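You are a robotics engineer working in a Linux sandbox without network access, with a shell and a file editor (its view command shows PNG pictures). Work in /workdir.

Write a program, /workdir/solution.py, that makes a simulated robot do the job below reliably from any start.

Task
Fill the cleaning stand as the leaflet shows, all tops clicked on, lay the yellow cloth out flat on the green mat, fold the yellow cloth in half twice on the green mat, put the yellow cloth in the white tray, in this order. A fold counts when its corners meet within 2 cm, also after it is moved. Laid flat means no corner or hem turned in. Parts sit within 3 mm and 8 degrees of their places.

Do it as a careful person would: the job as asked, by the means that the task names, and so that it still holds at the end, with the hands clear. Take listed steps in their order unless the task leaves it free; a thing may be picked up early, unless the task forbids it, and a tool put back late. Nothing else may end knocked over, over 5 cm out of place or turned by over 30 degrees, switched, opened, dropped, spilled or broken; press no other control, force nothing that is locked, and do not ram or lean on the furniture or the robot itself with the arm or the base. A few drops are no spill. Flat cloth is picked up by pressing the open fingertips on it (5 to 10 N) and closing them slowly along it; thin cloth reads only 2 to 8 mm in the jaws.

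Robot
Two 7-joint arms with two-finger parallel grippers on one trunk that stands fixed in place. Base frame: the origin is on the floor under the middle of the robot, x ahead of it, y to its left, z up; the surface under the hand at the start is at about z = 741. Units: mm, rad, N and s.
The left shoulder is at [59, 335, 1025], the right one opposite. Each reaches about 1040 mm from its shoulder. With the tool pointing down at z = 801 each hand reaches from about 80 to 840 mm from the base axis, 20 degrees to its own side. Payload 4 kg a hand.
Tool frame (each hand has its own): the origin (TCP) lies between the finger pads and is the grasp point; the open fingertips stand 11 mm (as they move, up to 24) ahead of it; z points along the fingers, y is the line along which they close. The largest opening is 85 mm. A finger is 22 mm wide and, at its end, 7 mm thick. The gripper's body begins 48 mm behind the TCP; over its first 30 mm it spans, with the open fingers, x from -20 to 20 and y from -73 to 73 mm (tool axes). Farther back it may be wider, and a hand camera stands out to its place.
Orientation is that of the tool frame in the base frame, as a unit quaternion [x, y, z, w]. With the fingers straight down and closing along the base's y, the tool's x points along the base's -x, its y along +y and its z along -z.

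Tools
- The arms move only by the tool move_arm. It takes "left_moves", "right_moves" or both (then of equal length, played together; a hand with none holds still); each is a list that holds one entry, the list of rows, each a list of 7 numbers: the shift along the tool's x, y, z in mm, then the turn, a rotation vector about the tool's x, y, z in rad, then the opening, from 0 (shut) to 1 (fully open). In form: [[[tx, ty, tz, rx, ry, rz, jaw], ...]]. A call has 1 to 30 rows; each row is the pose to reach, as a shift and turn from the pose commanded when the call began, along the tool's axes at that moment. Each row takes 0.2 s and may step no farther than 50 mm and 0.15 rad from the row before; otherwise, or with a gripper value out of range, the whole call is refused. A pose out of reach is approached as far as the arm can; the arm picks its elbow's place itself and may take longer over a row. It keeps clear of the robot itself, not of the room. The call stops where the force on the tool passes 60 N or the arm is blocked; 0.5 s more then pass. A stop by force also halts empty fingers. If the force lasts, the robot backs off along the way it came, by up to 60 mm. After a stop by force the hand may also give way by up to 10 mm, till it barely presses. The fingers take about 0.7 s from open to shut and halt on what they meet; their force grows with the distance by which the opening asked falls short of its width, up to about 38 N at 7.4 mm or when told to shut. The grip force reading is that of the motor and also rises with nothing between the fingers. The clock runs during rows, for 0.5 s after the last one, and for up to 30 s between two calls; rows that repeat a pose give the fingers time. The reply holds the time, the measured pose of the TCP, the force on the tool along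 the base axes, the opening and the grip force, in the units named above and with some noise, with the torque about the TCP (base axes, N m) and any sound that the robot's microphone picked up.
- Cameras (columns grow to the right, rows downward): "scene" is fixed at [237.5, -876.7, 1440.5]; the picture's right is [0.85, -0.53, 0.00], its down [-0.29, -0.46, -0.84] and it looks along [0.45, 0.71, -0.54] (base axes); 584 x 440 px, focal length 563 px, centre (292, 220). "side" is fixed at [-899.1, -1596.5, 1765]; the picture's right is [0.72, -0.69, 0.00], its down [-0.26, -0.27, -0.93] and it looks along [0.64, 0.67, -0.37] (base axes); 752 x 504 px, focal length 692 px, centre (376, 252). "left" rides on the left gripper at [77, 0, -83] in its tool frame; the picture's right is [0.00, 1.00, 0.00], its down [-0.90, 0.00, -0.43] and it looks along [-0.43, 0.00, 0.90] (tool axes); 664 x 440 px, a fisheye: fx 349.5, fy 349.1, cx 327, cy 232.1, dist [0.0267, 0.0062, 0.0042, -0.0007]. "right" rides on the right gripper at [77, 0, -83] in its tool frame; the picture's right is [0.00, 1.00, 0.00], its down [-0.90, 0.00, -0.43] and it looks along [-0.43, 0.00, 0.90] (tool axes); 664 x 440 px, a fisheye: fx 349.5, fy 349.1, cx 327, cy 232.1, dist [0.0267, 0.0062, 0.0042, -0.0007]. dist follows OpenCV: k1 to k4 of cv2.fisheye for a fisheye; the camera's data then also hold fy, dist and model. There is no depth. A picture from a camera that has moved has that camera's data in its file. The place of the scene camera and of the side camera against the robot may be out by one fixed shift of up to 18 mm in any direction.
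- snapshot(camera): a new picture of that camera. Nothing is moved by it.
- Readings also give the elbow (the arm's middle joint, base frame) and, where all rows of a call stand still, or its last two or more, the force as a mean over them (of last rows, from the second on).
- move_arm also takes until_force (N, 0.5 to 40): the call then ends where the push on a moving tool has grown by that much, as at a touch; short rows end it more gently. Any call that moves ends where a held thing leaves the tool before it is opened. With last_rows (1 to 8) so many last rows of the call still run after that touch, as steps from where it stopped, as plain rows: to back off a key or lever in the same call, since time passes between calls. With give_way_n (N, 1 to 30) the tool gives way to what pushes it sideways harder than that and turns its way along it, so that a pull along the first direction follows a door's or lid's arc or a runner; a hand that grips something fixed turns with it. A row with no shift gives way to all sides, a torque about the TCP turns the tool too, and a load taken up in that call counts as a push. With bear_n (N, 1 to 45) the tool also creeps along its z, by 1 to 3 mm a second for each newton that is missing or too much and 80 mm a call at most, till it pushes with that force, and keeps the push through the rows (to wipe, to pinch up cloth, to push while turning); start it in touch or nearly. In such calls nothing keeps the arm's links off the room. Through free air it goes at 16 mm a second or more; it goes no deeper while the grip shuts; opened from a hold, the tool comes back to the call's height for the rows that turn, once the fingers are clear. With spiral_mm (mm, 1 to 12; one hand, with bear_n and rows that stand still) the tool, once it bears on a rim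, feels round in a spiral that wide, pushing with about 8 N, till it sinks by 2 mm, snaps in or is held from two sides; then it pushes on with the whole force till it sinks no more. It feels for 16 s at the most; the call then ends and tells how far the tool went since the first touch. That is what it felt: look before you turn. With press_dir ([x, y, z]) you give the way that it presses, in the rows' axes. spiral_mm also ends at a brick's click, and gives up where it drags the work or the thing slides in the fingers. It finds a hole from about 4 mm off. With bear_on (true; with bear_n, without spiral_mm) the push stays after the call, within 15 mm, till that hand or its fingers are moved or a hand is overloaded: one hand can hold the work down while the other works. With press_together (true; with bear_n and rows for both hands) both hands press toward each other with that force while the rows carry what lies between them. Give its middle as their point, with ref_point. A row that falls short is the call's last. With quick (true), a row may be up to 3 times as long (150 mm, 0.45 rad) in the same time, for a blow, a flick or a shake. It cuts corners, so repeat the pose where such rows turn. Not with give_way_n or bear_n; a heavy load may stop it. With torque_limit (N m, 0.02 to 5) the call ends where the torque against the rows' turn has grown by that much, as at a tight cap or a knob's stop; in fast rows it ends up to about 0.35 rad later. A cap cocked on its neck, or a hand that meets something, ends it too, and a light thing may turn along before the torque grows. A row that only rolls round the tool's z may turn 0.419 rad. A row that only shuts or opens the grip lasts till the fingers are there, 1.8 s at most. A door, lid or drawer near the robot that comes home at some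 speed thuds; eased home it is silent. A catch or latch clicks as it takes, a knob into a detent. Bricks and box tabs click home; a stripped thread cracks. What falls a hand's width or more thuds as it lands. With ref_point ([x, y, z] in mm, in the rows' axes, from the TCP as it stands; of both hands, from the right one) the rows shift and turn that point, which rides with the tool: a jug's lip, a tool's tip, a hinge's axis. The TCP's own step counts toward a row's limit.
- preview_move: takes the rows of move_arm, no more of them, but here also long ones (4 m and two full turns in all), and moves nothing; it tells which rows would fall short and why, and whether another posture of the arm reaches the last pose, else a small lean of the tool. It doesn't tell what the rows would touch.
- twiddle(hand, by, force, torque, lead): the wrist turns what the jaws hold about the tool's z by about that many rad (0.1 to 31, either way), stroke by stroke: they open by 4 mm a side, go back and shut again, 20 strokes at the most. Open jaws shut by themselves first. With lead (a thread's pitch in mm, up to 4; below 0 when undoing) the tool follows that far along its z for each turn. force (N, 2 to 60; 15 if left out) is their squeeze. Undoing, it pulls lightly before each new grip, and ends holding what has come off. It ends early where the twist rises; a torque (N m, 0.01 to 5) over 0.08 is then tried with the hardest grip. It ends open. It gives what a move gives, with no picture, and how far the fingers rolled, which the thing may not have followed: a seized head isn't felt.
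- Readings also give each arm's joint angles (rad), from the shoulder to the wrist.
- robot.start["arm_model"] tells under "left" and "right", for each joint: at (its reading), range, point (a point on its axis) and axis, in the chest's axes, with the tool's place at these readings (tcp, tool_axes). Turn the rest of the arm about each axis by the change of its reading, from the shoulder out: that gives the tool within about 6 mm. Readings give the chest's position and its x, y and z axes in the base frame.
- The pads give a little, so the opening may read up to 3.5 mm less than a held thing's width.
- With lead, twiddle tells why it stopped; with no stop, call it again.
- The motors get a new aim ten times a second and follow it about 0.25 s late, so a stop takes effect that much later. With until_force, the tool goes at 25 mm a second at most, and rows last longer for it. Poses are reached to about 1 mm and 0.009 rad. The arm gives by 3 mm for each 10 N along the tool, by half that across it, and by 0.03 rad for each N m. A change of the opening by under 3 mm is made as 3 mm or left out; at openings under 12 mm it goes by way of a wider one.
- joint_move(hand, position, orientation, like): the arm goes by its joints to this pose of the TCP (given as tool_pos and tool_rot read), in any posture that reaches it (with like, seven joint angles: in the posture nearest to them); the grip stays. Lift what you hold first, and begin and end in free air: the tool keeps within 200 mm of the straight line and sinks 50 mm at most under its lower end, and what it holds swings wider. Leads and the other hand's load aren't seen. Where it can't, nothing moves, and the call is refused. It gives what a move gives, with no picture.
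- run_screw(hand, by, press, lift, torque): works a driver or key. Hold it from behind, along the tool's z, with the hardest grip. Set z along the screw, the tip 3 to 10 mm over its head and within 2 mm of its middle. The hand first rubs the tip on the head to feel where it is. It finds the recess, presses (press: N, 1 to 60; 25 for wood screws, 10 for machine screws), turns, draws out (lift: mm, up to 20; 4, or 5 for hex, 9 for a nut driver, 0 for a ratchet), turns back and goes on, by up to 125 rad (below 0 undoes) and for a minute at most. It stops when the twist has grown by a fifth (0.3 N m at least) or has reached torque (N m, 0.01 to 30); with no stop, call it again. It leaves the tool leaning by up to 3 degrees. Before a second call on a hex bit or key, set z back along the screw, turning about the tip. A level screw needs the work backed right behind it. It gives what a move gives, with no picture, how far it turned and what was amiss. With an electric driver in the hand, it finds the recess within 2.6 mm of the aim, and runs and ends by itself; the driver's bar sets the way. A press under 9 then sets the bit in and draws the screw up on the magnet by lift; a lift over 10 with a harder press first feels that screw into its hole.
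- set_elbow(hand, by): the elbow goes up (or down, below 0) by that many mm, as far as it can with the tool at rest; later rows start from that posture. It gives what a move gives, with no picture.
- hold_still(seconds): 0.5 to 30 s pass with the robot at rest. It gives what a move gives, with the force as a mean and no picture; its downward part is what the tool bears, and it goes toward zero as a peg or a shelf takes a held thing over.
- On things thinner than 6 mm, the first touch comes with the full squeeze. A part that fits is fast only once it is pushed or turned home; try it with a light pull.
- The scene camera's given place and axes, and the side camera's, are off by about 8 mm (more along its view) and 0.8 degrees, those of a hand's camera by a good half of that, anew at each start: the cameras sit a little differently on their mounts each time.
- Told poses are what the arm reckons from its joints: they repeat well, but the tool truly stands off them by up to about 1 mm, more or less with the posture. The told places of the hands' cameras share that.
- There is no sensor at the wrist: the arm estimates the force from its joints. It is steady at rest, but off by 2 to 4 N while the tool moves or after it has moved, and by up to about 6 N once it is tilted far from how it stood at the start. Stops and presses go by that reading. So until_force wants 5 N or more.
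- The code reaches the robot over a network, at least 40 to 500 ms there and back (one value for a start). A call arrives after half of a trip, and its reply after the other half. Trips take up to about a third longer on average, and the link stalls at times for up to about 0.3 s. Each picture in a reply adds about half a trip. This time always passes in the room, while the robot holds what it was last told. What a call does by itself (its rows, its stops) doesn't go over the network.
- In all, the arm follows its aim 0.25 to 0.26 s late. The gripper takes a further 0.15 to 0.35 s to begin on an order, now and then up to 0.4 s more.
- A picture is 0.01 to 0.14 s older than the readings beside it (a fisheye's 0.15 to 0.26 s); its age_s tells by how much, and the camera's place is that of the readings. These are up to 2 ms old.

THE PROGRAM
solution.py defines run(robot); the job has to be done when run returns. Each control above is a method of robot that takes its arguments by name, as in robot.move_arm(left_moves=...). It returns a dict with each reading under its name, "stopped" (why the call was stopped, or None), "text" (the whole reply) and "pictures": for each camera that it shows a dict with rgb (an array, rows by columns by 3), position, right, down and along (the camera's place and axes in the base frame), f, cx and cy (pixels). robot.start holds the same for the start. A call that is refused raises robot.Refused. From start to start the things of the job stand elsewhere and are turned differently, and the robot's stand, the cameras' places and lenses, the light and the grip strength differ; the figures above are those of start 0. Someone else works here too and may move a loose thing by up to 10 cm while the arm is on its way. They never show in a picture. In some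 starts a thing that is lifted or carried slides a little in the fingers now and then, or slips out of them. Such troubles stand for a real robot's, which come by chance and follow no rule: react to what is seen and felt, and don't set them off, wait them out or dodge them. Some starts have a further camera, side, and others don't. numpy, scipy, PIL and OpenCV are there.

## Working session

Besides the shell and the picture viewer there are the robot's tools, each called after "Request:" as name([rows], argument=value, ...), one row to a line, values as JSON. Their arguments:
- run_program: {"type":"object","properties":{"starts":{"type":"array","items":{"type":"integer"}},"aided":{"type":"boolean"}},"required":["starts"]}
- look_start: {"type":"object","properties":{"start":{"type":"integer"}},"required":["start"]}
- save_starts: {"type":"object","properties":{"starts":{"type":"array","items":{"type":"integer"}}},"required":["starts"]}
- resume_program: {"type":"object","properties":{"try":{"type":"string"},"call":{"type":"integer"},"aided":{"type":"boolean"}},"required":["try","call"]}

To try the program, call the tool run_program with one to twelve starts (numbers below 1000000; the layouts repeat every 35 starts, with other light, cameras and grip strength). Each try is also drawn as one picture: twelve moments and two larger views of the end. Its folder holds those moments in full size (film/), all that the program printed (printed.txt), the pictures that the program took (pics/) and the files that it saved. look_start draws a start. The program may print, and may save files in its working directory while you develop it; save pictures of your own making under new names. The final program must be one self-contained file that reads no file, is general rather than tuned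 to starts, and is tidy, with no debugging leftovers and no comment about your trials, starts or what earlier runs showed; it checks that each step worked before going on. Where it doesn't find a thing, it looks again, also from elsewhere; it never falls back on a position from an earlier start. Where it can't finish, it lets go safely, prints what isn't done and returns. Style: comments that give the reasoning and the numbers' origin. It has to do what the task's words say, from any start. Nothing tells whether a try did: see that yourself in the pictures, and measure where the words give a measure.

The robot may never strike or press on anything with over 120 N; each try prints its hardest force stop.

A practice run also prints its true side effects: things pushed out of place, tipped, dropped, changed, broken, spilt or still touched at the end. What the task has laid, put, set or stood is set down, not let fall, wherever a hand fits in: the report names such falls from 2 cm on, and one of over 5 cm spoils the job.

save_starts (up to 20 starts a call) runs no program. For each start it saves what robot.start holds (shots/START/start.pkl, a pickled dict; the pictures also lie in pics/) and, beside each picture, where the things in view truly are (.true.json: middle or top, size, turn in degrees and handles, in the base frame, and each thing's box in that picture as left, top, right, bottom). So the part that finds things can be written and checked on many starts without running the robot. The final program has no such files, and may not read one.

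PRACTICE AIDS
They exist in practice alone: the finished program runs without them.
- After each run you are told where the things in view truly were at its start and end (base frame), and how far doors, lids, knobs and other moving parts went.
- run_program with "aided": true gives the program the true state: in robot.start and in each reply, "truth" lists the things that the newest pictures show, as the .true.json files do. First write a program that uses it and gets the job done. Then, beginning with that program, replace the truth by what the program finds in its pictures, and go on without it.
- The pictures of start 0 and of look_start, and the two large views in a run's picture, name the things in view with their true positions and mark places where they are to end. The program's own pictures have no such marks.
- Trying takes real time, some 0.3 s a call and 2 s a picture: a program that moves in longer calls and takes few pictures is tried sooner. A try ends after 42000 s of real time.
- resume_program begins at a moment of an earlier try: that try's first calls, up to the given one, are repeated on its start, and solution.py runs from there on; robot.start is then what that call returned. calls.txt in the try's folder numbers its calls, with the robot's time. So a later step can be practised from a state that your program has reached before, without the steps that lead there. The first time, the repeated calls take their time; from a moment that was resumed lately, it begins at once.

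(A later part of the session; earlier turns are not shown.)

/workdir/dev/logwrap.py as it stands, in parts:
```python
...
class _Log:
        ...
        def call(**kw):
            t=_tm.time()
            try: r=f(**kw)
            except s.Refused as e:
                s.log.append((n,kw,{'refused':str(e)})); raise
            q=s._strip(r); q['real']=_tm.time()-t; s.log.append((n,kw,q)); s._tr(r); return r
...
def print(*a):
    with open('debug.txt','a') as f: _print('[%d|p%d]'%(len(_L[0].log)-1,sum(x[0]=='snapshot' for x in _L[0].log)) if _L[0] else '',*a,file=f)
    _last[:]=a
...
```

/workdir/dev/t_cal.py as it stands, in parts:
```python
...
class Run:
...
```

```bash
cd /workdir && cat dev/src/00_head.py dev/src/10_cam.py dev/src/20_arm.py
```

```text
"""Fill the cleaning stand, then spread, fold and put away the yellow cloth."""
import cv2
import numpy as np
from scipy import ndimage
from scipy.optimize import least_squares
from scipy.spatial.transform import Rotation

HANDS = ("left", "right")
UP = np.array([0.0, 0.0, 1.0])
FULL_OPENING = 85.0


class Trouble(Exception):
    """A step did not go as planned; whoever catches this looks again and retries."""


# ---------------------------------------------------------------- geometry

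def norm(v):
    return float(np.linalg.norm(v))


def unit(v):
    v = np.asarray(v, float)
    return v / np.maximum(np.linalg.norm(v, axis=-1, keepdims=True), 1e-9)


def wrap(angle):
    return (angle + np.pi) % (2 * np.pi) - np.pi


def heading(angle):
    return np.array([np.cos(angle), np.sin(angle), 0.0])


def bearing(v):
    return float(np.arctan2(v[1], v[0]))


def at_height(p, z):
    return np.array([p[0], p[1], z], float)


def turn(rotvec):
    return cv2.Rodrigues(np.asarray(rotvec, float))[0]


def rotvec_of(rot):
    return Rotation.from_matrix(rot).as_rotvec()


def swing(a, b):
    """Rotation vector of the shortest turn that takes unit vector a to b."""
    axis = np.cross(a, b)
    return unit(axis) * np.arctan2(norm(axis), np.dot(a, b))


def tool_rot(yaw, lean=(0.0, 0.0, 0.0)):
    """Fingers down with the camera's side toward `yaw`, then tipped so that the
    fingers point toward the level vector `lean` by its length in rad."""
    x = heading(yaw)
    return turn(np.cross(lean, UP)) @ np.column_stack([x, np.cross(x, UP), -UP])


def yaw_and_lean(rot):
    """The inverse of tool_rot."""
    tip = swing(-UP, rot[:, 2])
    return bearing(turn(-tip) @ rot[:, 0]), np.cross(UP, tip)


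# ---------------------------------------------------------------- pictures

class View:
    """A hand camera's picture and the fisheye projection that goes with it."""

    def __init__(self, picture, hand, tool_pose, opening, mount):
        self.hand, self.opening = hand, opening
        self.tool_pos, self.tool_rot = tool_pose
        self.rgb = np.ascontiguousarray(picture["rgb"], np.uint8)
        self.told_focal = np.array([picture["f"], picture.get("fy", picture["f"])], float)
        self.centre = np.array([picture["cx"], picture["cy"]], float)
        self.told_pos = np.array(picture["position"], float)
        self.told_rot = np.column_stack([picture[k] for k in ("right", "down", "along")])
        # Radius in the picture (in focal lengths) against the angle off the axis.
        self.angles = np.linspace(0.0, 1.55, 400)
        if picture.get("model") == "fisheye":
            self.radii = self.angles * np.polyval([*picture["dist"][::-1], 1.0], self.angles ** 2)
        else:
            self.radii = np.tan(self.angles)
        self.remount(mount)
        # Bench and walls are grey, so the near-grey pixels give brightness and colour cast.
        raw = self.rgb.astype(np.float32)
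        few = raw[::4, ::4].reshape(-1, 3)
        grey = few[(few.min(1) > 0.78 * few.max(1)) & (few.max(1) > 60)]
        self.colour = raw / (np.median(grey, axis=0) if len(grey) > 300 else np.float32(150))
        hsv = cv2.cvtColor(cv2.GaussianBlur(self.colour, (0, 0), 0.7), cv2.COLOR_RGB2HSV)
        self.hue, self.saturation, self.value = cv2.split(hsv)

    def hued(self, low, high, saturation, value=0.2):
        """Pixels with a hue from low to high (degrees, may pass 360)."""
        return (((self.hue - low) % 360 < high - low) & (self.saturation > saturation)
                & (self.value > value))

    def remount(self, mount):
        """Correct the told data: shift and turn in camera axes, then focal length."""
        self.pos = self.told_pos + self.told_rot @ mount[:3]
        self.rot = self.told_rot @ turn(mount[3:6])
        self.focal = self.told_focal * (1 + mount[6])

    def project_tool(self, points):
        return self.project(self.tool_pos + np.asarray(points, float) @ self.tool_rot.T)

    def project(self, points):
        local = (np.asarray(points, float) - self.pos) @ self.rot
        off_axis = np.maximum(np.hypot(local[..., 0], local[..., 1]), 1e-9)
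        radius = np.interp(np.arctan2(off_axis, local[..., 2]), self.angles, self.radii)
        return local[..., :2] * (radius / off_axis)[..., None] * self.focal + self.centre

    def rays(self, pixels):
        flat = (np.asarray(pixels, float) - self.centre) / self.focal
        angle = np.interp(np.linalg.norm(flat, axis=-1), self.radii, self.angles)[..., None]
        return np.concatenate([unit(flat) * np.sin(angle), np.cos(angle)], -1) @ self.rot.T

    def on_plane(self, pixels, z):
        rays = self.rays(pixels)
        return self.pos + rays * ((z - self.pos[2]) / np.minimum(rays[..., 2:], -1e-3))

    def inside(self, pixels, margin=0):
        rows, columns = self.rgb.shape[:2]
        u, v = pixels[..., 0], pixels[..., 1]
        return (u >= margin) & (v >= margin) & (u <= columns - 1 - margin) & (v <= rows - 1 - margin)


def sample(image, pixels):
    """Bilinear values of an image at an array of (column, row) places."""
    pixels = np.asarray(pixels, np.float32)
    grid = pixels if pixels.ndim == 3 else pixels.reshape(1, -1, 2)
    values = cv2.remap(image, grid, None, cv2.INTER_LINEAR, borderMode=cv2.BORDER_REPLICATE)
    return values.reshape(pixels.shape[:-1] + image.shape[2:])


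def blobs(mask, least=1):
    """Masks of the connected regions of at least that many pixels, largest first."""
    count, labels, stats, _ = cv2.connectedComponentsWithStats(mask.astype(np.uint8))
    order = sorted(range(1, count), key=lambda k: -stats[k, cv2.CC_STAT_AREA])
    return [labels == k for k in order if stats[k, cv2.CC_STAT_AREA] >= least]


def outline(mask):
    contours = cv2.findContours(mask.astype(np.uint8), cv2.RETR_EXTERNAL, cv2.CHAIN_APPROX_NONE)[0]
    return max(contours, key=cv2.contourArea)[:, 0].astype(float)


def peak_offsets(strength, offsets):
    """Place and height of each row's highest value, refined by a parabola."""
    best = np.argmax(strength[:, 1:-1], axis=1) + 1
    before, top, after = (strength[np.arange(len(best)), best + k] for k in (-1, 0, 1))
    fine = np.clip(0.5 * (before - after) / np.minimum(before - 2 * top + after, -1e-9), -1, 1)
    return offsets[best] + fine * (offsets[1] - offsets[0]), top


# ---------------------------------------------------------------- arms

class Arm:
    """Kinematics of one arm, from robot.start["arm_model"]."""

    def __init__(self, start, hand):
        model = start["arm_model"][hand]
        origin, axes = np.array(start["chest position"]), np.array(start["chest axes"])
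        self.zero = np.array(model["at"])
        self.limits = np.array(model["range"])
        self.points = origin + np.array(model["point"]) @ axes
        self.axes = unit(np.array(model["axis"]) @ axes)
        self.tcp = origin + np.array(model["tcp"]) @ axes
        self.tool = Rotation.from_matrix((np.array(model["tool_axes"]) @ axes).T).as_matrix()
        self.shoulder, elbow, wrist = self.points[[1, 3, 5]]
        self.span = norm(elbow - self.shoulder) + norm(wrist - elbow)
        self.hand_length = norm(self.tcp - wrist)

    def forward(self, joints):
        """TCP, tool axes, and a point on and the direction of every joint's axis."""
        rot, shift, points, axes = np.eye(3), np.zeros(3), [], []
        for point, axis, angle in zip(self.points, self.axes, joints - self.zero):
            points.append(rot @ point + shift)
            axes.append(rot @ axis)
            step = turn(axis * angle)
            shift, rot = shift + rot @ (point - step @ point), rot @ step
        return rot @ self.tcp + shift, rot @ self.tool, np.array(points), np.array(axes)

    def follow(self, joints, pos, rot, elbow_y=None, rounds=3):
        """Joint angles at a nearby pose, by least joint motion as the robot picks them;
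        with elbow_y, the one posture that has the elbow at that y."""
        for _ in range(rounds):
            tcp, tool, points, axes = self.forward(joints)
            jacobian = np.vstack([np.cross(axes, tcp - points).T / 1000, axes.T])
            error = np.r_[(pos - tcp) / 1000, cv2.Rodrigues(rot @ tool.T)[0].ravel()]
            if elbow_y is not None:
                sway = np.cross(axes, points[3] - points)[:, 1] * (np.arange(7) < 3) / 1000
                jacobian = np.vstack([jacobian, sway])
                error = np.r_[error, np.clip(elbow_y - points[3, 1], -20, 20) / 1000]
            damped = jacobian @ jacobian.T + 1e-5 * np.eye(len(error))
            step = jacobian.T @ np.linalg.solve(damped, error)
            joints = joints + step * min(1.0, 0.5 / max(np.abs(step).max(), 1e-9))
        return joints

    def spare_reach(self, pos, rot):
        """How much farther from the shoulder the wrist could be."""
        return self.span - norm(pos - self.hand_length * rot[:, 2] - self.shoulder)

    def outward(self, pos):
        return bearing(pos - self.shoulder)

    def between(self, start, end, share):
        """The pose that share of the way from one pose to another. The wrist's stop lies
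        where the camera faces the shoulder, so the yaw always goes round the other way."""
        numbers = []
        for pos, rot in (start, end):
            yaw, lean = yaw_and_lean(rot)
            numbers.append(np.r_[pos, self.outward(pos) + wrap(yaw - self.outward(pos)), lean])
        mixed = numbers[0] + share * (numbers[1] - numbers[0])
        return mixed[:3], tool_rot(mixed[3], mixed[4:])


class Rig:
    """The robot, moved by poses in the base frame."""

    def __init__(self, robot):
        self.robot = robot
        self.state = robot.start
        self.arms = {hand: Arm(robot.start, hand) for hand in HANDS}
        self.jaws = {hand: FULL_OPENING for hand in HANDS}
        self.mounts = {hand: np.zeros(7) for hand in HANDS}

    def pos(self, hand):
        return np.array(self.state[hand + "_tool_pos"], float)

    def rot(self, hand):
        return Rotation.from_quat(self.state[hand + "_tool_rot"]).as_matrix()

    def pose(self, hand):
        return self.pos(hand), self.rot(hand)

    def joints(self, hand):
        return np.array(self.state[hand + "_joint angles"], float)

    def opening(self, hand):
        return self.state[hand + "_opening"]

    def force(self, hand):
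        return np.array(self.state[hand + "_contact_force"], float)

    def look(self, hand):
        picture = self.robot.snapshot(camera=hand)["pictures"][hand]
        return View(picture, hand, self.pose(hand), self.opening(hand), self.mounts[hand])

    def steps(self, routes, stride):
        """Cut routes (hand: list of poses, played together) into rows of at most
        `stride` mm and 0.13 rad, which leaves room under the limit of 0.15 rad."""
        rows = {hand: [] for hand in routes}
        here = {hand: self.pose(hand) for hand in routes}
        for leg in zip(*routes.values()):
            count = 1
            for hand, goal in zip(routes, leg):
                probe = [self.arms[hand].between(here[hand], goal, s)[1] for s in np.linspace(0, 1, 5)]
                angle = 4 * max(norm(rotvec_of(a.T @ b)) for a, b in zip(probe, probe[1:]))
                count = max(count, int(np.ceil(max(norm(goal[0] - here[hand][0]) / stride, angle / 0.13))))
            for hand, goal in zip(routes, leg):
                rows[hand] += [self.arms[hand].between(here[hand], goal, (k + 1) / count) for k in range(count)]
                here[hand] = goal
        return rows

    def send(self, rows, **options):
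        """One move_arm call; rows are (shift, turn, opening in mm) in the tool's axes."""
        moves = {hand + "_moves": [[[*map(float, shift), *map(float, spin), float(np.clip(jaw / FULL_OPENING, 0, 1))]
                                    for shift, spin, jaw in own]] for hand, own in rows.items()}
        try:
            self.state = self.robot.move_arm(**moves, **options)
        except self.robot.Refused as refusal:
            raise Trouble(f"a move was refused: {refusal}") from None
        for hand, own in rows.items():
            self.jaws[hand] = own[-1][2]
        return self.state["stopped"]

    def play(self, routes, stride=45.0, jaw=None, **options):
        """Run routes; returns why the robot stopped early, or None."""
        poses = self.steps(routes, stride)
        while any(poses.values()):
            rows = {}
            for hand, own in poses.items():
                pos, rot = self.pose(hand)
                opening = self.jaws[hand] if jaw is None else jaw
                rows[hand] = [((p - pos) @ rot, rotvec_of(rot.T @ r), opening) for p, r in own[:30]]
            # A rotation vector flips over at half a turn, so a call ends before that.
            count = min(next((k for k, row in enumerate(own) if norm(row[1]) > 2.9), len(own))
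                        for own in rows.values())
            stopped = self.send({hand: own[:max(count, 1)] for hand, own in rows.items()}, **options)
            if stopped:
                return stopped
            poses = {hand: own[max(count, 1):] for hand, own in poses.items()}
        return None

    def move(self, hand, pos, rot=None, **options):
        rot = self.rot(hand) if rot is None else rot
        return self.play({hand: [(np.asarray(pos, float), rot)]}, **options)

    def fingers(self, hands, openings, **options):
        """Stand still and step the fingers through openings (mm), one a row."""
        still = np.zeros(3)
        return self.send({hand: [(still, still, jaw) for jaw in openings] for hand in hands}, **options)

    def tuck_elbow(self, hand, elbow_y):
        """Swing the elbow to that y with the tool staying where it is."""
        pos, rot = self.pose(hand)
        like = self.arms[hand].follow(self.joints(hand), pos, rot, elbow_y, rounds=25)
        try:
            self.state = self.robot.joint_move(hand=hand, position=pos.tolist(), like=like.tolist(),
                                               orientation=Rotation.from_matrix(rot).as_quat().tolist())
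        except self.robot.Refused as refusal:
            raise Trouble(f"the elbow could not be moved: {refusal}") from None
```

```bash
cd /workdir && cat dev/src/30_mat.py dev/src/40_partmodel.py
```

```text
# ---------------------------------------------------------------- mat and camera calibration

MAT_THICKNESS = 2.0


class Mat:
    """The green mat. Its axes (x away from the robot, y to the left) are the bench's."""

    def __init__(self, x, y, z, yaw, side):
        self.centre = np.array([x, y, z])
        self.z, self.bench_z, self.yaw, self.half = z, z - MAT_THICKNESS, yaw, side / 2
        self.rot = turn(UP * yaw)

    def to_base(self, local):
        return self.centre + np.asarray(local, float) @ self.rot.T

    def to_local(self, point):
        return (np.asarray(point, float) - self.centre) @ self.rot


def green(view):
    return view.hued(115, 165, 0.2)


def rough_mat(views, z):
    """The square round the green seen in the views, taking it to lie at height z."""
    points = [view.on_plane(outline(found[0]), z)[:, :2]
              for view in views if (found := blobs(green(view), 8000))]
    if not points:
        raise Trouble("the green mat is not in view")
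    (x, y), size, degrees = cv2.minAreaRect(np.vstack(points).astype(np.float32))
    return Mat(x, y, z, wrap(4 * np.radians(degrees)) / 4, max(size))


def mat_edge_pixels(view, mat, search):
    """Where green meets grey near the mat's expected edges: pixels and edge numbers."""
    along = np.linspace(25 - mat.half, mat.half - 25, 40)  # the corners are rounded
    sides = np.repeat(np.arange(4), len(along))
    out = np.array([heading(side * np.pi / 2) for side in sides])
    edge = out * mat.half + np.cross(UP, out) * np.tile(along, 4)[:, None]
    pixels = view.project(mat.to_base(edge))
    across = unit(view.project(mat.to_base(edge + out)) - pixels)
    offsets = np.arange(-search - 4, search + 4.1, 0.5)
    colours = sample(view.colour, pixels[:, None] + across[:, None] * offsets[:, None])
    greenness = 0.7 * colours[..., 1] - colours[..., 0]
    shift, _ = peak_offsets(-ndimage.gaussian_filter1d(greenness, 2.0, axis=1, order=1), offsets)
    pixels = pixels + across * shift[:, None]
    inner, outer = pixels - 4 * across, pixels + 4 * across
    clean = (view.inside(pixels, 6) & (sample(green(view).astype(np.float32), inner) > 0.9)
             & (sample(view.saturation, outer) < 0.15) & (sample(view.value, outer) > 0.6))
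    return pixels[clean], sides[clean]


def finger_edges(opening):
    """Straight outline edges of the fully open pads, as (start, end, outward) in tool axes:
    each pad's far edge, the inner edge of its tip, and the near edge of its tip."""
    # The pad is 22 mm wide with rounded corners, and ends 11 mm ahead of the TCP.
    far, near, tip, half = -10.4, 8.8, 11.0, opening / 2
    edges = np.array([[[far, half, -15], [far, half, 6], [-1, -1, 0]],
                      [[-7, half, tip], [7, half, tip], [0, -1, 1]],
                      [[near, half + 1, tip], [near, half + 5, tip], [1, 0, 1]]])
    return np.vstack([edges, edges * [1, -1, 1]])


def finger_edge_pixels(views, search):
    """Pixels on each of finger_edges. The fingers stay put in one hand's pictures,
    so the median picture shows them on an even ground."""
    view = views[0]
    image = np.median([v.colour[..., 1] for v in views], axis=0)
    offsets, found = np.arange(-search, search + 0.1, 0.5), []
    for start, end, outward in finger_edges(view.opening):
        points = np.linspace(start, end, 10)
        pixels = view.project_tool(points)
        across = unit(pixels[-1] - pixels[0])[::-1] * [1, -1]
        across *= np.sign(across @ (view.project_tool(points[5] + outward) - pixels[5]))
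        profiles = np.log(0.1 + sample(image, pixels[:, None] + across * offsets[:, None]))
        shift, _ = peak_offsets(ndimage.gaussian_filter1d(profiles, 2.0, axis=1, order=1), offsets)
        found.append(pixels + across * shift[:, None])
    return found


def calibrate(views, mat):
    """Fit the mat and both cameras so that its edges and the fingers agree in all views."""
    numbers = np.r_[mat.centre, mat.yaw, 2 * mat.half, np.zeros(14)]
    # A hand camera sits about 4.5 mm and 0.008 rad off its told place; 1 % for the lens.
    expected = np.tile([4.5] * 3 + [0.008] * 3 + [0.01], 2)
    by_hand = [[view for view in views if view.hand == hand] for hand in HANDS]

    def apply(values):
        mounts = dict(zip(HANDS, values[5:].reshape(2, 7)))
        for view in views:
            view.remount(mounts[view.hand])
        return Mat(*values[:5]), mounts

    def misfit(values, edges, fingers):
        trial, errors = apply(values)[0], []
        for view, (pixels, sides) in zip(views, edges):
            out = np.column_stack([np.cos(sides * np.pi / 2), np.sin(sides * np.pi / 2)])
            seen, eye = trial.to_local(view.on_plane(pixels, trial.z)), trial.to_local(view.pos)
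            # From beyond an edge, the green ends at the foot of the mat's side.
            side_face = np.maximum(out @ eye[:2] - trial.half, 0) * MAT_THICKNESS / eye[2]
            error = np.sum(seen[:, :2] * out, axis=1) - trial.half - side_face
            errors.append(error * view.focal[0] * eye[2] / np.sum((seen - eye) ** 2, axis=1))
        for (view, *_), found in zip(by_hand, fingers):
            for edge, pixels in zip(finger_edges(view.opening), found):
                start, end = view.tool_pos + edge[:2] @ view.tool_rot.T - view.pos
                errors.append(2 * view.focal[0] * view.rays(pixels) @ unit(np.cross(start, end)))
        return np.concatenate(errors + [4 * values[5:] / expected])

    for search, finger_search in ((30, 0), (8, 0), (4, 12), (3, 3)):
        mat = apply(numbers)[0]
        edges = [mat_edge_pixels(view, mat, search) for view in views]
        fingers = [finger_edge_pixels(own, finger_search) for own in by_hand if finger_search]
        fit = least_squares(misfit, numbers, args=(edges, fingers), loss="soft_l1",
                            x_scale=np.r_[1, 1, 1, 0.003, 1, expected / 4])
        numbers = fit.x
    if len(fit.fun) < 400 or np.median(np.abs(fit.fun)) > 1.0:
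        raise Trouble("the mat's edges do not agree between the views")
    calibrate.fit = fit #DEV
    return apply(numbers)


# ---------------------------------------------------------------- the parts and how they look

class Shape:
    """A solid of revolution. The profile runs from the middle of the foot round to the
    middle of the top as (height, radius, paint of the stretch that ends there)."""

    def __init__(self, name, profile):
        self.name, self.profile = name, profile
        self.height = max(z for z, _, _ in profile)
        self.radius = max(r for _, r, _ in profile)
        self.paints = sorted({paint for _, _, paint in profile if paint})
        self.coarse, self.fine = self.skin(350), self.skin(3000)

    def skin(self, count):
        """About that many even surface points: places, normals scaled by area, paints."""
        stretches = list(zip(self.profile, self.profile[1:]))
        area = sum(np.pi * (a[1] + b[1]) * np.hypot(b[0] - a[0], b[1] - a[1]) for a, b in stretches)
        pitch, places, normals, paints = np.sqrt(area / count), [], [], []
        for (z0, r0, _), (z1, r1, paint) in stretches:
            length = np.hypot(z1 - z0, r1 - r0)
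            rings = int(np.ceil(length / pitch))
            for share in (np.arange(rings) + 0.5) / rings:
                z, r = z0 + share * (z1 - z0), r0 + share * (r1 - r0)
                around = max(6, int(2 * np.pi * r / pitch))
                for k in range(around if paint else 0):
                    out = heading(2 * np.pi * k / around + z)
                    places.append(out * r + UP * z)
                    normals.append((out * (z1 - z0) + UP * (r0 - r1)) * 2 * np.pi * r / around / rings)
                    paints.append(self.paints.index(paint))
        return np.array(places), np.array(normals), np.array(paints)


# Measured in pictures of the calibrated hand camera, to about half a millimetre.
SPRAY = Shape("spray bottle", [
    (0, 0, None), (0, 17, "blue"), (24, 17, "blue"), (50, 17, "white"), (58, 17, "blue"), (64, 15.5, "blue"),
    (66, 9.8, "blue"), (76, 9.8, "white"), (76, 6.2, "white"), (88, 6.2, "white"), (88, 0, "white")])
BULB = Shape("blower bulb", [
    (0, 0, None), (0, 14, "red"), (23, 14, "red"), (31, 19.3, "red"), (39, 21.8, "red"), (46, 22.5, "red"),
    (54, 21.6, "red"), (62, 18.5, "red"), (68, 14, "red"), (72.5, 8, "red"), (73, 4.2, "red"),
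    (81, 4.2, "black"), (81, 0, "black")])
GLUE = Shape("glue remover", [
    (0, 0, None), (0, 12, "white"), (39, 12, "white"), (42, 12, "orange"), (47, 12, "white"), (52, 7, "white"),
    (57, 6, "white"), (68, 1.5, "white"), (68, 0, "white")])
TUBE = Shape("swab tube", [
    (0, 0, None), (0, 10, "purple"), (24, 10, "purple"), (48, 10, "white"), (60, 10, "purple"),
    (60, 8.3, "purple"), (67, 8.3, "white"), (74, 6, "white"), (74, 0, "white")])
BRUSH = Shape("lens brush", [
    (0, 0, None), (0, 8, "teal"), (41, 8, "teal"), (51, 8, None), (51, 6.5, None), (66, 8, "black"),
    (69, 5, "black"), (69, 0, "black")])
SPRAY_CAP = Shape("spray cap", [
    (0, 0, None), (0, 10.3, "hollow"), (0, 12.4, "sky"), (24, 12.4, "sky"), (26, 11, "sky"), (26, 0, "sky")])
NOZZLE = Shape("blower nozzle", [
    (0, 0, None), (0, 8, "black"), (14, 8, "black"), (14.5, 6.5, "black"), (26, 2.5, "black"),
    (43, 1.5, "black"), (43, 0, "black")])
DROPPER_CAP = Shape("dropper cap", [
    (0, 0, None), (0, 6.3, "hollow"), (0, 8.5, "orange"), (20, 8.5, "orange"), (21, 7.5, "orange"),
    (21, 0, "orange")])
SWAB_CAP = Shape("swab cap", [
    (0, 0, None), (0, 8.7, "hollow"), (0, 10.5, "lilac"), (16.5, 10.5, "lilac"), (18, 9.3, "lilac"),
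    (18, 0, "lilac")])

# The leaflet: these go into the holes in this order, from the widest to the narrowest,
# and then the tops go on.
BODIES = [SPRAY, BULB, GLUE, TUBE, BRUSH]
TOPS = [SPRAY_CAP, DROPPER_CAP, SWAB_CAP, NOZZLE]


def axes_along(axis):
    """A frame whose z is the given unit vector."""
    x = unit(np.cross([0.1, 0.3, 0.2], axis))
    return np.column_stack([x, np.cross(axis, x), axis])
```

```bash
cd /workdir && cat dev/e1.py dev/e2.py dev/t_cal.py dev/pics.py dev/mont.py dev/truth.py
```

```text
def main(robot):
    g=Rig(robot); T=robot.truth
    m=np.array(T['green mat']['top']); 
    def mv(h,p,R,**k):
        s=g.move(h,p,R,**k); print('mv',h,np.round(p),np.round(g.pos(h)-p,1),s,g.state[h+'_elbow'],g.state[h+'_joint angles'],g.state['time_s'])
    def aim(h,target,dist,yaw,lean=(0,0,0),**k):
        R=tool_rot(yaw,np.array(lean,float)); d=R@unit([-0.2,0,1]); p=target-d*dist-R@[77,0,-83]
        mv(h,p,R,**k); g.look(h)
    mv('right',np.array([420,-380,1020.]),tool_rot(1.5))
    g.tuck_elbow('left',250)
    for h,sg in (('left',-1),('right',1)):
        c=m+[-70,-sg*70,0]
        o=g.arms[h].outward(c)
        for dist,yaw,lean in ((370,2.3*sg,0.2),(300,1.2*sg,0.5),(380,0,0.1),(250,0,0.7),(330,-1.2*sg,0.1),(230,-2.2*sg,0.15)):
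            aim(h,c,dist,o+yaw,heading(o)*lean)
        if h=='left':
            mv('left',np.array([480,m[1]+300,1050.]),tool_rot(0)); g.tuck_elbow('left',250)
    mv('right',np.array([480,-380,1020.]),tool_rot(0))
    c=np.array(T['yellow cloth']['centre'])
    for d in ((0,0),(0,60),(-60,0),(0,-60)):
        aim('right',c+[d[0],d[1],0],280,0,(0.3,0,0))
    s=np.array(T['cleaning stand']['centre'])
    aim('left',s+[-150,0,0],380,0,(0.3,0,0))
    aim('left',s+[-130,-60,0],380,-1.57)
    aim('left',s+[-130,20,0],330,-1.57,(0,0.2,0))
    aim('left',s,230,-1.57)
    aim('left',s,230,0,(0.2,0,0))
    for n in ['screen spray bottle','dust blower bulb','glue remover bottle','swab tube','lens brush','spray cap','blower nozzle','dropper cap','swab cap']:
        c=np.array(T[n]['centre']); c[2]=m[2]+135
        print(n)
        mv('left',c+[0,-45,0],tool_rot(-1.57,(0,0.1,0))); g.look('left')
    for x in (-220,-150,-80):
        mv('left',s+[x,-190,50],tool_rot(-1.57,(0,0.6,0))) if x!=-220 else (mv('left',s+[x,-190,130],tool_rot(-1.57,(0,0.6,0))),mv('left',s+[x,-190,50],tool_rot(-1.57,(0,0.6,0))))
        g.look('left')
def tip(o): return 24-(57.15-np.sqrt(57.15**2-(o/2-5.8)**2))
def main(robot):
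    g=Rig(robot); T=dict(robot.truth); L='left'
    def st(s=''): print(s,g.pos(L),g.force(L),g.opening(L),g.state['left_gripper_force'],g.state['time_s'],(g.state['stopped'] or '')[:150],{k:v for k,v in g.state.items() if k not in robot.start and 'allow' not in k and 'right' not in k})
    mat=Mat(623.7,-90.1,737.5,np.radians(-4.25),400); z0=mat.bench_z
    g.move('right',[480,-380,1020],tool_rot(0)); g.tuck_elbow(L,250)
    R=tool_rot(mat.yaw-np.pi/2); g.move(L,[550,200,1000],R); g.tuck_elbow(L,200)
    s=np.array([718,234.5,z0]); holes=[s-mat.rot[:,1]*d for d in (-77.5,-23.5,24,57.5,87.5)]
    for n,w,tz,k,top in (('screen spray bottle',34,35,0,30),('dust blower bulb',45,32,1,30),('glue remover bottle',24,31,2,30),('swab tube',20,35,3,30),('lens brush',16,31,4,30),('spray cap',25,6,0,96),('swab cap',21,4,3,82)):
        c=at_height(T[n]['centre'],z0); h=tz+tip(w)
        g.move(L,c+UP*150,R,jaw=w+12); g.move(L,c+UP*h,R,stride=25); g.move(L,c+UP*h,R); g.look(L); st(n)
        g.fingers([L],[w+6,w+2,0,0]); st('grip'); g.look(L)
        g.move(L,c+UP*(110+h),R); g.move(L,holes[k]+UP*(110+h),R);g.move(L,holes[k]+UP*(top+6+h),R); g.move(L,holes[k]+UP*(top+4+h),R); g.look(L); print(robot.truth[n]); st('above')
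        g.move(L,holes[k]+UP*(top-40+h),R,stride=4,until_force=6); st('touch'); print('foot at',g.pos(L)[2]-h-z0); g.look(L); print(robot.truth[n])
        if 'cap' in n:
            for f in (15,30,45):
                g.fingers([L],[0]*5,bear_n=f); st('bear%d'%f); print('foot at',g.pos(L)[2]-h-z0)
                if 'click' in g.state['text']: print(g.state['text']); break
        g.fingers([L],[w+8]*2); g.move(L,holes[k]+UP*150,R); g.look(L); print(robot.truth[n]); print(robot.truth['cleaning stand'])
    # wall
    R=tool_rot(mat.yaw+np.pi/2-2.6,mat.rot[:,1]*0.9); R=tool_rot(mat.yaw-np.pi/2,mat.rot[:,1]*0.8)
    g.move(L,mat.to_base([-100,480,180]),R,jaw=0); g.move(L,mat.to_base([-100,600,180]),R,stride=4,until_force=6); st('wall'); print(mat.to_local(g.pos(L)+R@[-11,0,24]))
    g.move(L,mat.to_base([-100,400,180]),R,jaw=85)
    g.move(L,[500,130,1060],tool_rot(-np.pi/2,(0,-1.3,0))); g.move(L,[500,100,1030],tool_rot(-np.pi/2,(0,-1.6,0))); st('pose'); print(g.state['left_elbow'])
    for yaw,j in ((0,85),(np.pi/2,85),(np.pi/2,35),(np.pi/2,0)):
        g.move('right',[500,-200,1000],tool_rot(yaw),jaw=j); g.fingers(['right'],[j]*3); g.look(L)
import sys,time; sys.path.insert(0,'/workdir/dev')
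from pics import *; from sol import *; from truth import truth
import sol
np.set_printoptions(precision=2,suppress=True,linewidth=200)
class Run:
    def __init__(s,tag,mo=None):
        s.tag=tag; s.f=files(tag); s.L=log(tag); s.st=[]; s.tr=[]; s.call=[]; last=s.L[0][2]; T={}
        for k,(n,kw,r) in enumerate(s.L):
            if 'time_s' in r: last=r
            t=r.get('truth') or []
            for x in (t['things'] if isinstance(t,dict) else t): T[x['name']]=x
            if n=='snapshot': s.st.append(last); s.tr.append(dict(T)); s.call.append(k)
        s.mo=mo or {h:np.zeros(7) for h in HANDS}
    def view(s,i):
        p,h=pic(s.f[i]); r=s.st[i]
        return View(p,h,(np.array(r[h+'_tool_pos']),Rotation.from_quat(r[h+'_tool_rot']).as_matrix()),r[h+'_opening'],s.mo[h])
    def cal(s,sel=range(12),verbose=False):
        V=[s.view(i) for i in sel]; t=time.time(); s.mat,s.mo=calibrate(V,rough_mat(V,741)); mat,mo=s.mat,s.mo
        if verbose: print(s.tag,mat.centre,'%.2f %.2f'%(np.degrees(mat.yaw),mat.half*2),*[np.r_[mo[h][:3],np.degrees(mo[h][3:6]),100*mo[h][6]] for h in HANDS],'med %.2f'%np.median(abs(calibrate.fit.fun)),'%.1fs'%(time.time()-t))
        return s
NAMES=dict(zip(['screen spray bottle','dust blower bulb','glue remover bottle','swab tube','lens brush','spray cap','blower nozzle','dropper cap','swab cap'],[SPRAY,BULB,GLUE,TUBE,BRUSH,SPRAY_CAP,NOZZLE,DROPPER_CAP,SWAB_CAP]))
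import sys,glob; sys.path.insert(0,'/workdir/dev')
from mont import *
def rundir(tag):
    a,b=(str(tag).split(':')+['*'])[:2]
    return sorted(glob.glob('/workdir/runs/%03d_start%s'%(int(a),b))+glob.glob('/workdir/runs/%03d_start%s_*'%(int(a),b)))[0]
def files(tag):
    return [x for x in sorted(glob.glob(rundir(tag)+'/pics/*.png'),key=lambda x:int(x.split('/')[-1].split('_')[0])) if '/000_' not in x]
def pic(f):
    import json
    p=json.load(open(f[:-4]+'.json')); p['rgb']=cv2.imread(f)[:,:,::-1].copy(); return p,f[:-4].split('_')[-1]
def log(tag):
    import pickle; return pickle.load(open(rundir(tag)+'/log.pkl','rb'))
if __name__=='__main__':
    f=files(sys.argv[1]); idx=list(range(len(f)))
    sel=eval(sys.argv[2]) if len(sys.argv)>2 else idx
    sel=[i for i in sel if i<len(f)]
    cols=int(sys.argv[3]) if len(sys.argv)>3 else 4; sc=float(sys.argv[4]) if len(sys.argv)>4 else 0.6
    mont([f[i] for i in sel],'/workdir/view/a.png',cols,sc,['%d %s'%(i,f[i].split('/')[-1][:-4]) for i in sel]); print(len(f))
import sys, cv2, numpy as np
def mont(files, out, cols=3, scale=1.0, labels=None):
    ims=[]
    for i,f in enumerate(files):
        im=cv2.imread(f) if isinstance(f,str) else f.copy()
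        if im is None: im=np.zeros((100,100,3),np.uint8)
        if scale!=1: im=cv2.resize(im,None,fx=scale,fy=scale,interpolation=cv2.INTER_AREA if scale<1 else cv2.INTER_CUBIC)
        lab=labels[i] if labels else (f[-34:] if isinstance(f,str) else str(i))
        cv2.putText(im,lab,(3,14),cv2.FONT_HERSHEY_SIMPLEX,0.45,(0,255,255),1)
        ims.append(im)
    h=max(i.shape[0] for i in ims); w=max(i.shape[1] for i in ims)
    rows=(len(ims)+cols-1)//cols
    M=np.zeros((rows*h,cols*w,3),np.uint8)
    for k,im in enumerate(ims):
        r,c=divmod(k,cols); M[r*h:r*h+im.shape[0],c*w:c*w+im.shape[1]]=im
    cv2.imwrite(out,M)
if __name__=='__main__':
    mont(sys.argv[4:],sys.argv[1],int(sys.argv[2]),float(sys.argv[3]))
import json,glob,pickle
def truth(s):
    T={}
    for f in sorted(glob.glob(f'/workdir/shots/{s}/pics/*.true.json')):
        for t in json.load(open(f))['things']:
            T[t['name']]=t
    return T
def start(s): return pickle.load(open(f'/workdir/shots/{s}/start.pkl','rb'))
```

```bash
cd /workdir && cut -c1-260 runs/007_start24/debug.txt | head -90
```

```text
[9|p1] screen spray bottle [530.6 149.7 794. ] [-0.5  1.5  0. ] 46.4 0.1 19.1  {}
[10|p1] grip [530.2 150.4 794. ] [-0.4  1.   1.2] 32.3 44.1 22.2  {'left_mean force': [-0.27, 0.9, 0.81]}
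[16|p3] {'name': 'screen spray bottle', 'centre': [723.0, 313.0, 813.0], 'size': [34.0, 34.0, 88.0], 'yaw': 128.0, 'tilt': 0, 'foot_top_z': [769.0, 857.0]}
[16|p3] above [723.3 312.2 826.8] [-0.8 -0.1  1.6] 32.3 43.9 28.9  {}
[17|p3] touch [724.3 311.8 802.1] [1.  1.4 3.1] 32.3 43.5 32.2 stopped in row 9 (left hand): the force on the tool changed by as much as was asked; the commanded pose now lies on the row's line, as far along as th {'stopped in row 9 (left hand)': "the force on
[17|p3] foot at 8.708207559001153
[18|p4] {'name': 'screen spray bottle', 'centre': [724.0, 312.0, 788.0], 'size': [34.0, 34.0, 88.0], 'yaw': 128.0, 'tilt': 0, 'foot_top_z': [744.0, 832.0]}
[21|p5] {'name': 'screen spray bottle', 'centre': [724.0, 312.0, 788.0], 'size': [34.0, 34.0, 88.0], 'yaw': 128.0, 'tilt': 0, 'foot_top_z': [744.0, 832.0]}
[21|p5] {'name': 'cleaning stand', 'centre': [718.0, 235.0, 751.0], 'size': [212.0, 56.0, 30.0], 'yaw': -94.0, 'tilt': 0, 'foot_top_z': [736.0, 766.0]}
[25|p6] dust blower bulb [614.  171.7 789.4] [1.5 0.8 0.8] 57.4 0.1 41.8  {}
[26|p6] grip [614.  171.5 789.6] [1.4 0.9 3.4] 43.3 42.4 44.9  {'left_mean force': [1.4, 0.89, 1.99]}
[32|p8] {'name': 'dust blower bulb', 'centre': [719.0, 258.0, 811.0], 'size': [45.0, 45.0, 81.0], 'yaw': -180.0, 'tilt': 0, 'foot_top_z': [770.0, 852.0]}
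[32|p8] above [718.9 258.4 823.9] [0.9 0.5 0.3] 43.3 42.3 52.0  {}
[33|p8] touch [720.2 258.3 797.5] [0.5 2.  3.6] 43.3 42.0 55.3 stopped in row 9 (left hand): the force on the tool changed by as much as was asked; the commanded pose now lies on the row's line, as far along as th {'stopped in row 9 (left hand)': "the force on
[33|p8] foot at 8.494419315133086
[34|p9] {'name': 'dust blower bulb', 'centre': [720.0, 258.0, 785.0], 'size': [45.0, 45.0, 81.0], 'yaw': -180.0, 'tilt': 0, 'foot_top_z': [744.0, 825.0]}
[37|p10] {'name': 'dust blower bulb', 'centre': [719.0, 258.0, 785.0], 'size': [45.0, 45.0, 81.0], 'yaw': 179.0, 'tilt': 0, 'foot_top_z': [744.0, 825.0]}
[37|p10] {'name': 'cleaning stand', 'centre': [718.0, 235.0, 751.0], 'size': [212.0, 56.0, 30.0], 'yaw': -94.0, 'tilt': 0, 'foot_top_z': [736.0, 766.0]}
[41|p11] glue remover bottle [644.9 285.5 790.7] [0.2 0.  1.2] 36.5 0.1 66.0  {}
[42|p11] grip [644.2 285.5 790.5] [1.  0.7 1.5] 23.6 44.2 68.9  {'left_mean force': [0.94, 0.53, 1.43]}
[48|p13] {'name': 'glue remover bottle', 'centre': [716.0, 211.0, 804.0], 'size': [24.0, 24.0, 68.0], 'yaw': 166.0, 'tilt': 0, 'foot_top_z': [770.0, 839.0]}
[48|p13] above [716.7 210.6 824.8] [1.4 0.1 1.4] 23.6 43.4 76.7  {}
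[49|p13] touch [716.7 211.1 798.6] [0.1 1.7 1.8] 23.6 43.7 80.1 stopped in row 10 (left hand): the force on the tool changed by as much as was asked; the commanded pose now lies on the row's line, as far along as t {'stopped in row 10 (left hand)': "the force 
[49|p13] foot at 8.437303355675908
[50|p14] {'name': 'glue remover bottle', 'centre': [716.0, 212.0, 778.0], 'size': [24.0, 24.0, 68.0], 'yaw': 166.0, 'tilt': 0, 'foot_top_z': [744.0, 812.0]}
[53|p15] {'name': 'glue remover bottle', 'centre': [716.0, 212.0, 778.0], 'size': [24.0, 24.0, 68.0], 'yaw': 165.0, 'tilt': 0, 'foot_top_z': [744.0, 812.0]}
[53|p15] {'name': 'cleaning stand', 'centre': [718.0, 235.0, 751.0], 'size': [212.0, 56.0, 30.0], 'yaw': -94.0, 'tilt': 0, 'foot_top_z': [736.0, 766.0]}
[57|p16] swab tube [469.3 322.9 794.8] [0.4 0.7 1.6] 32.3 0.1 91.8  {}
[58|p16] grip [468.3 323.3 794.6] [0.7 1.3 0.7] 19.8 44.0 94.7  {'left_mean force': [0.65, 1.28, 0.77]}
[64|p18] {'name': 'swab tube', 'centre': [713.0, 177.0, 807.0], 'size': [20.0, 20.0, 74.0], 'yaw': -176.0, 'tilt': 1, 'foot_top_z': [769.0, 844.0]}
[64|p18] above [713.9 178.2 828.1] [-0.3  1.3  1.3] 19.8 43.4 102.0  {}
[65|p18] touch [713.6 176.8 802.5] [1.3 0.2 2. ] 19.8 43.2 105.3 stopped in row 9 (left hand): the force on the tool changed by as much as was asked; the commanded pose now lies on the row's line, as far along as th {'stopped in row 9 (left hand)': "the force 
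[65|p18] foot at 8.154539654460223
[66|p19] {'name': 'swab tube', 'centre': [713.0, 177.0, 781.0], 'size': [20.0, 20.0, 74.0], 'yaw': -176.0, 'tilt': 1, 'foot_top_z': [744.0, 818.0]}
[69|p20] {'name': 'swab tube', 'centre': [713.0, 177.0, 781.0], 'size': [20.0, 20.0, 74.0], 'yaw': -176.0, 'tilt': 0, 'foot_top_z': [744.0, 818.0]}
[69|p20] {'name': 'cleaning stand', 'centre': [718.0, 235.0, 751.0], 'size': [212.0, 56.0, 30.0], 'yaw': -94.0, 'tilt': 0, 'foot_top_z': [736.0, 766.0]}
[73|p21] lens brush [596.4 236.7 791.1] [-0.8  0.4  1.9] 28.5 0.1 114.7  {}
[74|p21] grip [596.3 236.4 791. ] [-0.4 -0.1  2.1] 16.0 44.4 117.8  {'left_mean force': [-0.4, -0.02, 2.0]}
[80|p23] {'name': 'lens brush', 'centre': [711.0, 147.0, 804.0], 'size': [16.0, 16.0, 69.0], 'yaw': -64.0, 'tilt': 0, 'foot_top_z': [770.0, 839.0]}
[80|p23] above [711.5 147.5 824.5] [0.  1.7 1.7] 15.6 43.5 124.8  {}
[81|p23] touch [711.6 147.3 798.5] [0.4 1.4 3.2] 15.6 43.9 128.2 stopped in row 10 (left hand): the force on the tool changed by as much as was asked; the commanded pose now lies on the row's line, as far along as t {'stopped in row 10 (left hand)': "the force
[81|p23] foot at 8.042360405984255
[82|p24] {'name': 'lens brush', 'centre': [711.0, 147.0, 779.0], 'size': [16.0, 16.0, 69.0], 'yaw': -64.0, 'tilt': 0, 'foot_top_z': [744.0, 813.0]}
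[85|p25] {'name': 'lens brush', 'centre': [711.0, 147.0, 779.0], 'size': [16.0, 16.0, 69.0], 'yaw': -64.0, 'tilt': 0, 'foot_top_z': [744.0, 813.0]}
[85|p25] {'name': 'cleaning stand', 'centre': [718.0, 235.0, 751.0], 'size': [212.0, 56.0, 30.0], 'yaw': -94.0, 'tilt': 0, 'foot_top_z': [736.0, 766.0]}
[89|p26] spray cap [544.3 292.4 765.2] [-0.3  1.   1.6] 37.6 0.1 138.7  {}
[90|p26] grip [544.3 292.5 765.2] [-0.2  0.9  1.7] 24.3 44.2 141.8  {'left_mean force': [-0.21, 0.92, 1.61]}
[96|p28] {'name': 'spray cap', 'centre': [723.0, 312.0, 849.0], 'size': [25.0, 25.0, 26.0], 'yaw': 157.0, 'tilt': 0, 'foot_top_z': [836.0, 862.0]}
[96|p28] above [723.4 311.2 864.6] [ 0.1 -0.1  2.7] 23.9 43.9 148.7  {}
[97|p28] touch [724.8 311.7 840.5] [-1.  -1.1  1.8] 23.9 43.7 151.9 stopped in row 8 (left hand): the force on the tool changed by as much as was asked; the commanded pose now lies on the row's line, as far along as th {'stopped in row 8 (left hand)': "the for
[97|p28] foot at 75.39409722328435
[98|p29] {'name': 'spray cap', 'centre': [724.0, 312.0, 825.0], 'size': [25.0, 25.0, 26.0], 'yaw': 157.0, 'tilt': 0, 'foot_top_z': [811.0, 838.0]}
[99|p29] bear15 [725.3 311.7 840.1] [-2.2 -1.6 14.4] 23.9 43.9 154.4  {'left_mean force': [-1.79, -1.43, 11.53]}
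[99|p29] foot at 74.99409722328437
[100|p29] bear30 [725.5 311.4 839.2] [-7.9 -1.3 30.1] 23.9 44.2 156.3  {'left_mean force': [-6.5, -1.37, 25.93], 'heard': 'snap'}
[100|p29] foot at 74.0940972232844
[101|p29] bear45 [725.4 311.3 833.9] [-13.6   0.   42.9] 23.9 43.4 158.1  {'left_mean force': [-11.89, -0.53, 38.62]}
[101|p29] foot at 68.79409722328433
[104|p30] {'name': 'spray cap', 'centre': [723.0, 313.0, 823.0], 'size': [25.0, 25.0, 26.0], 'yaw': 160.0, 'tilt': 0, 'foot_top_z': [810.0, 836.0]}
[104|p30] {'name': 'cleaning stand', 'centre': [718.0, 235.0, 751.0], 'size': [212.0, 56.0, 30.0], 'yaw': -94.0, 'tilt': 0, 'foot_top_z': [736.0, 766.0]}
[108|p31] swab cap [495.7 367.6 763.9] [-0.9  0.5 -0.4] 33.1 0.0 168.3  {}
[109|p31] grip [495.6 367.6 763.8] [-0.9  0.5 -0.4] 20.9 44.2 171.2  {'left_mean force': [-0.86, 0.53, -0.35]}
[115|p33] {'name': 'swab cap', 'centre': [714.0, 179.0, 830.0], 'size': [21.0, 21.0, 18.0], 'yaw': 27.0, 'tilt': 0, 'foot_top_z': [821.0, 839.0]}
[115|p33] above [714.3 177.5 848.7] [-0.7 -0.3  1.5] 20.9 44.2 177.8  {}
[116|p33] touch [713.9 177.2 845.9] [0.8 0.3 2.4] 20.9 43.5 180.2 stopped in row 4 (left hand): the force on the tool changed by as much as was asked; the commanded pose now lies on the row's line, as far along as th {'stopped in row 4 (left hand)': "the force
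[116|p33] foot at 82.59359122978344
[117|p34] {'name': 'swab cap', 'centre': [714.0, 178.0, 827.0], 'size': [21.0, 21.0, 18.0], 'yaw': 27.0, 'tilt': 0, 'foot_top_z': [818.0, 836.0]}
[118|p34] bear15 [716.6 176.2 845.6] [-0.5 -0.9 14.6] 20.9 44.4 182.7  {'left_mean force': [-0.18, -0.49, 11.48]}
[118|p34] foot at 82.29359122978349
[119|p34] bear30 [719.  175.7 844.9] [-0.4 -0.2 29.7] 20.9 43.8 184.6  {'left_mean force': [-0.79, -0.48, 25.52]}
[119|p34] foot at 81.59359122978344
[120|p34] bear45 [720.  175.9 842.4] [-3.   0.6 43.6] 20.9 43.6 186.5  {'left_mean force': [-2.09, 0.23, 39.16]}
[120|p34] foot at 79.09359122978344
[123|p35] {'name': 'swab cap', 'centre': [771.0, 200.0, 745.0], 'size': [21.0, 21.0, 18.0], 'yaw': 175.0, 'tilt': 180, 'foot_top_z': [736.0, 754.0]}
[123|p35] {'name': 'cleaning stand', 'centre': [685.0, 241.0, 751.0], 'size': [212.0, 56.0, 30.0], 'yaw': -77.0, 'tilt': 0, 'foot_top_z': [736.0, 766.0]}
[125|p35] wall [562.  441.9 918.3] [1.4 0.4 0.5] 0.0 35.1 197.0 stopped in row 14 (left hand): the force on the tool changed by as much as was asked; the commanded pose now lies on the row's line, as far along as t {'stopped in row 14 (left hand)': "the force 
[125|p35] [-100.96  550.84  171.97]
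[128|p35] pose [ 499.8  100.4 1030.2] [0.  0.1 0.2] 85.1 0.2 205.9  {}
[128|p35] [370.8, 370.9, 1306.1]
```

View /workdir/start0/pics/000_scene.png

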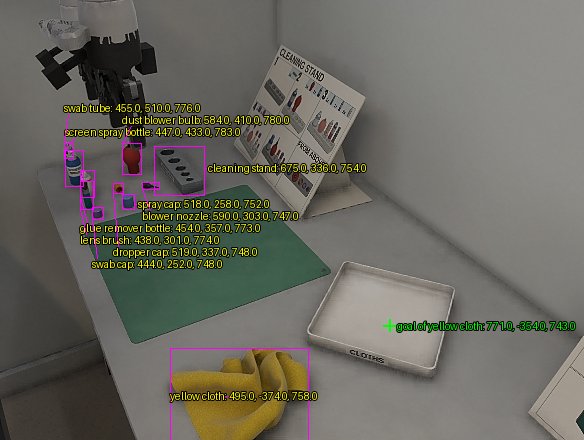

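```bash
cd /workdir && cat > /tmp/a.py <<'E'
import sys; sys.path.insert(0,'/workdir/dev')
from t_cal import *
R=Run('7:24')
for i in range(28,35): print(i,R.call[i],R.st[i]['time_s'],R.st[i]['left_tool_pos'],R.tr[i]['cleaning stand']['centre'],R.tr[i]['cleaning stand']['yaw'],R.tr[i]['screen spray bottle']['centre'],R.tr[i]['swab tube']['centre'],R.tr[i]['swab tube']['tilt'])
for k in range(100,124): print(k,R.L[k][0],R.L[k][2].get('left_tool_pos'),R.L[k][2].get('left_contact_force'),R.L[k][2].get('heard'))
E
python3 /tmp/a.py; ls runs/007_start24; python3 dev/pics.py 7:24 "[29,30,31,32,33,34]" 3 0.8
```

```text
28 98 151.9 [724.8, 311.7, 840.5] [718.0, 235.0, 751.0] -94.0 [724.0, 312.0, 788.0] [713.0, 177.0, 781.0] 0
29 104 162.2 [722.0, 311.5, 852.8] [718.0, 235.0, 751.0] -94.0 [723.0, 313.0, 788.0] [714.0, 177.0, 781.0] 0
30 108 168.3 [495.7, 367.6, 763.9] [685.0, 241.0, 751.0] -77.0 [666.0, 317.0, 788.0] [698.0, 184.0, 781.0] 0
31 110 171.2 [495.6, 367.6, 763.8] [685.0, 241.0, 751.0] -77.0 [666.0, 317.0, 788.0] [698.0, 184.0, 781.0] 0
32 115 177.8 [714.3, 177.5, 848.7] [685.0, 241.0, 751.0] -77.0 [666.0, 317.0, 788.0] [698.0, 184.0, 781.0] 0
33 117 180.2 [713.9, 177.2, 845.9] [685.0, 241.0, 751.0] -77.0 [666.0, 317.0, 788.0] [698.0, 184.0, 781.0] 0
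34 123 190.4 [707.6, 177.5, 849.3] [685.0, 241.0, 751.0] -77.0 [666.0, 317.0, 788.0] [698.0, 185.0, 781.0] 0
100 move_arm [725.5, 311.4, 839.2] [-7.9, -1.3, 30.1] snap
101 move_arm [725.4, 311.3, 833.9] [-13.6, 0.0, 42.9] None
102 move_arm [725.5, 312.3, 834.1] [-0.3, -0.8, 1.2] None
103 move_arm [722.0, 311.5, 852.8] [-0.4, 0.1, 1.6] None
104 snapshot None None None
105 move_arm [495.1, 367.2, 886.8] [-0.8, 0.6, 0.4] None
106 move_arm [494.8, 368.6, 763.0] [-0.8, 0.4, 1.0] None
107 move_arm [495.7, 367.6, 763.9] [-0.9, 0.5, -0.4] None
108 snapshot None None None
109 move_arm [495.6, 367.6, 763.8] [-0.9, 0.5, -0.4] None
110 snapshot None None None
111 move_arm [494.3, 368.4, 873.1] [-2.1, 0.6, -0.8] None
112 move_arm [714.6, 176.2, 873.4] [0.8, 0.8, 1.8] None
113 move_arm [712.9, 177.4, 851.8] [-0.5, 0.6, 1.3] None
114 move_arm [714.3, 177.5, 848.7] [-0.7, -0.3, 1.5] None
115 snapshot None None None
116 move_arm [713.9, 177.2, 845.9] [0.8, 0.3, 2.4] None
117 snapshot None None None
118 move_arm [716.6, 176.2, 845.6] [-0.5, -0.9, 14.6] None
119 move_arm [719.0, 175.7, 844.9] [-0.4, -0.2, 29.7] None
120 move_arm [720.0, 175.9, 842.4] [-3.0, 0.6, 43.6] None
121 move_arm [720.9, 176.4, 842.5] [-1.0, -0.3, 1.3] None
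122 move_arm [707.6, 177.5, 849.3] [0.6, 1.2, 0.1] None
123 snapshot None None None
calls.txt
debug.txt
film
film.png
log.pkl
pics
printed.txt
solution.py
39
```

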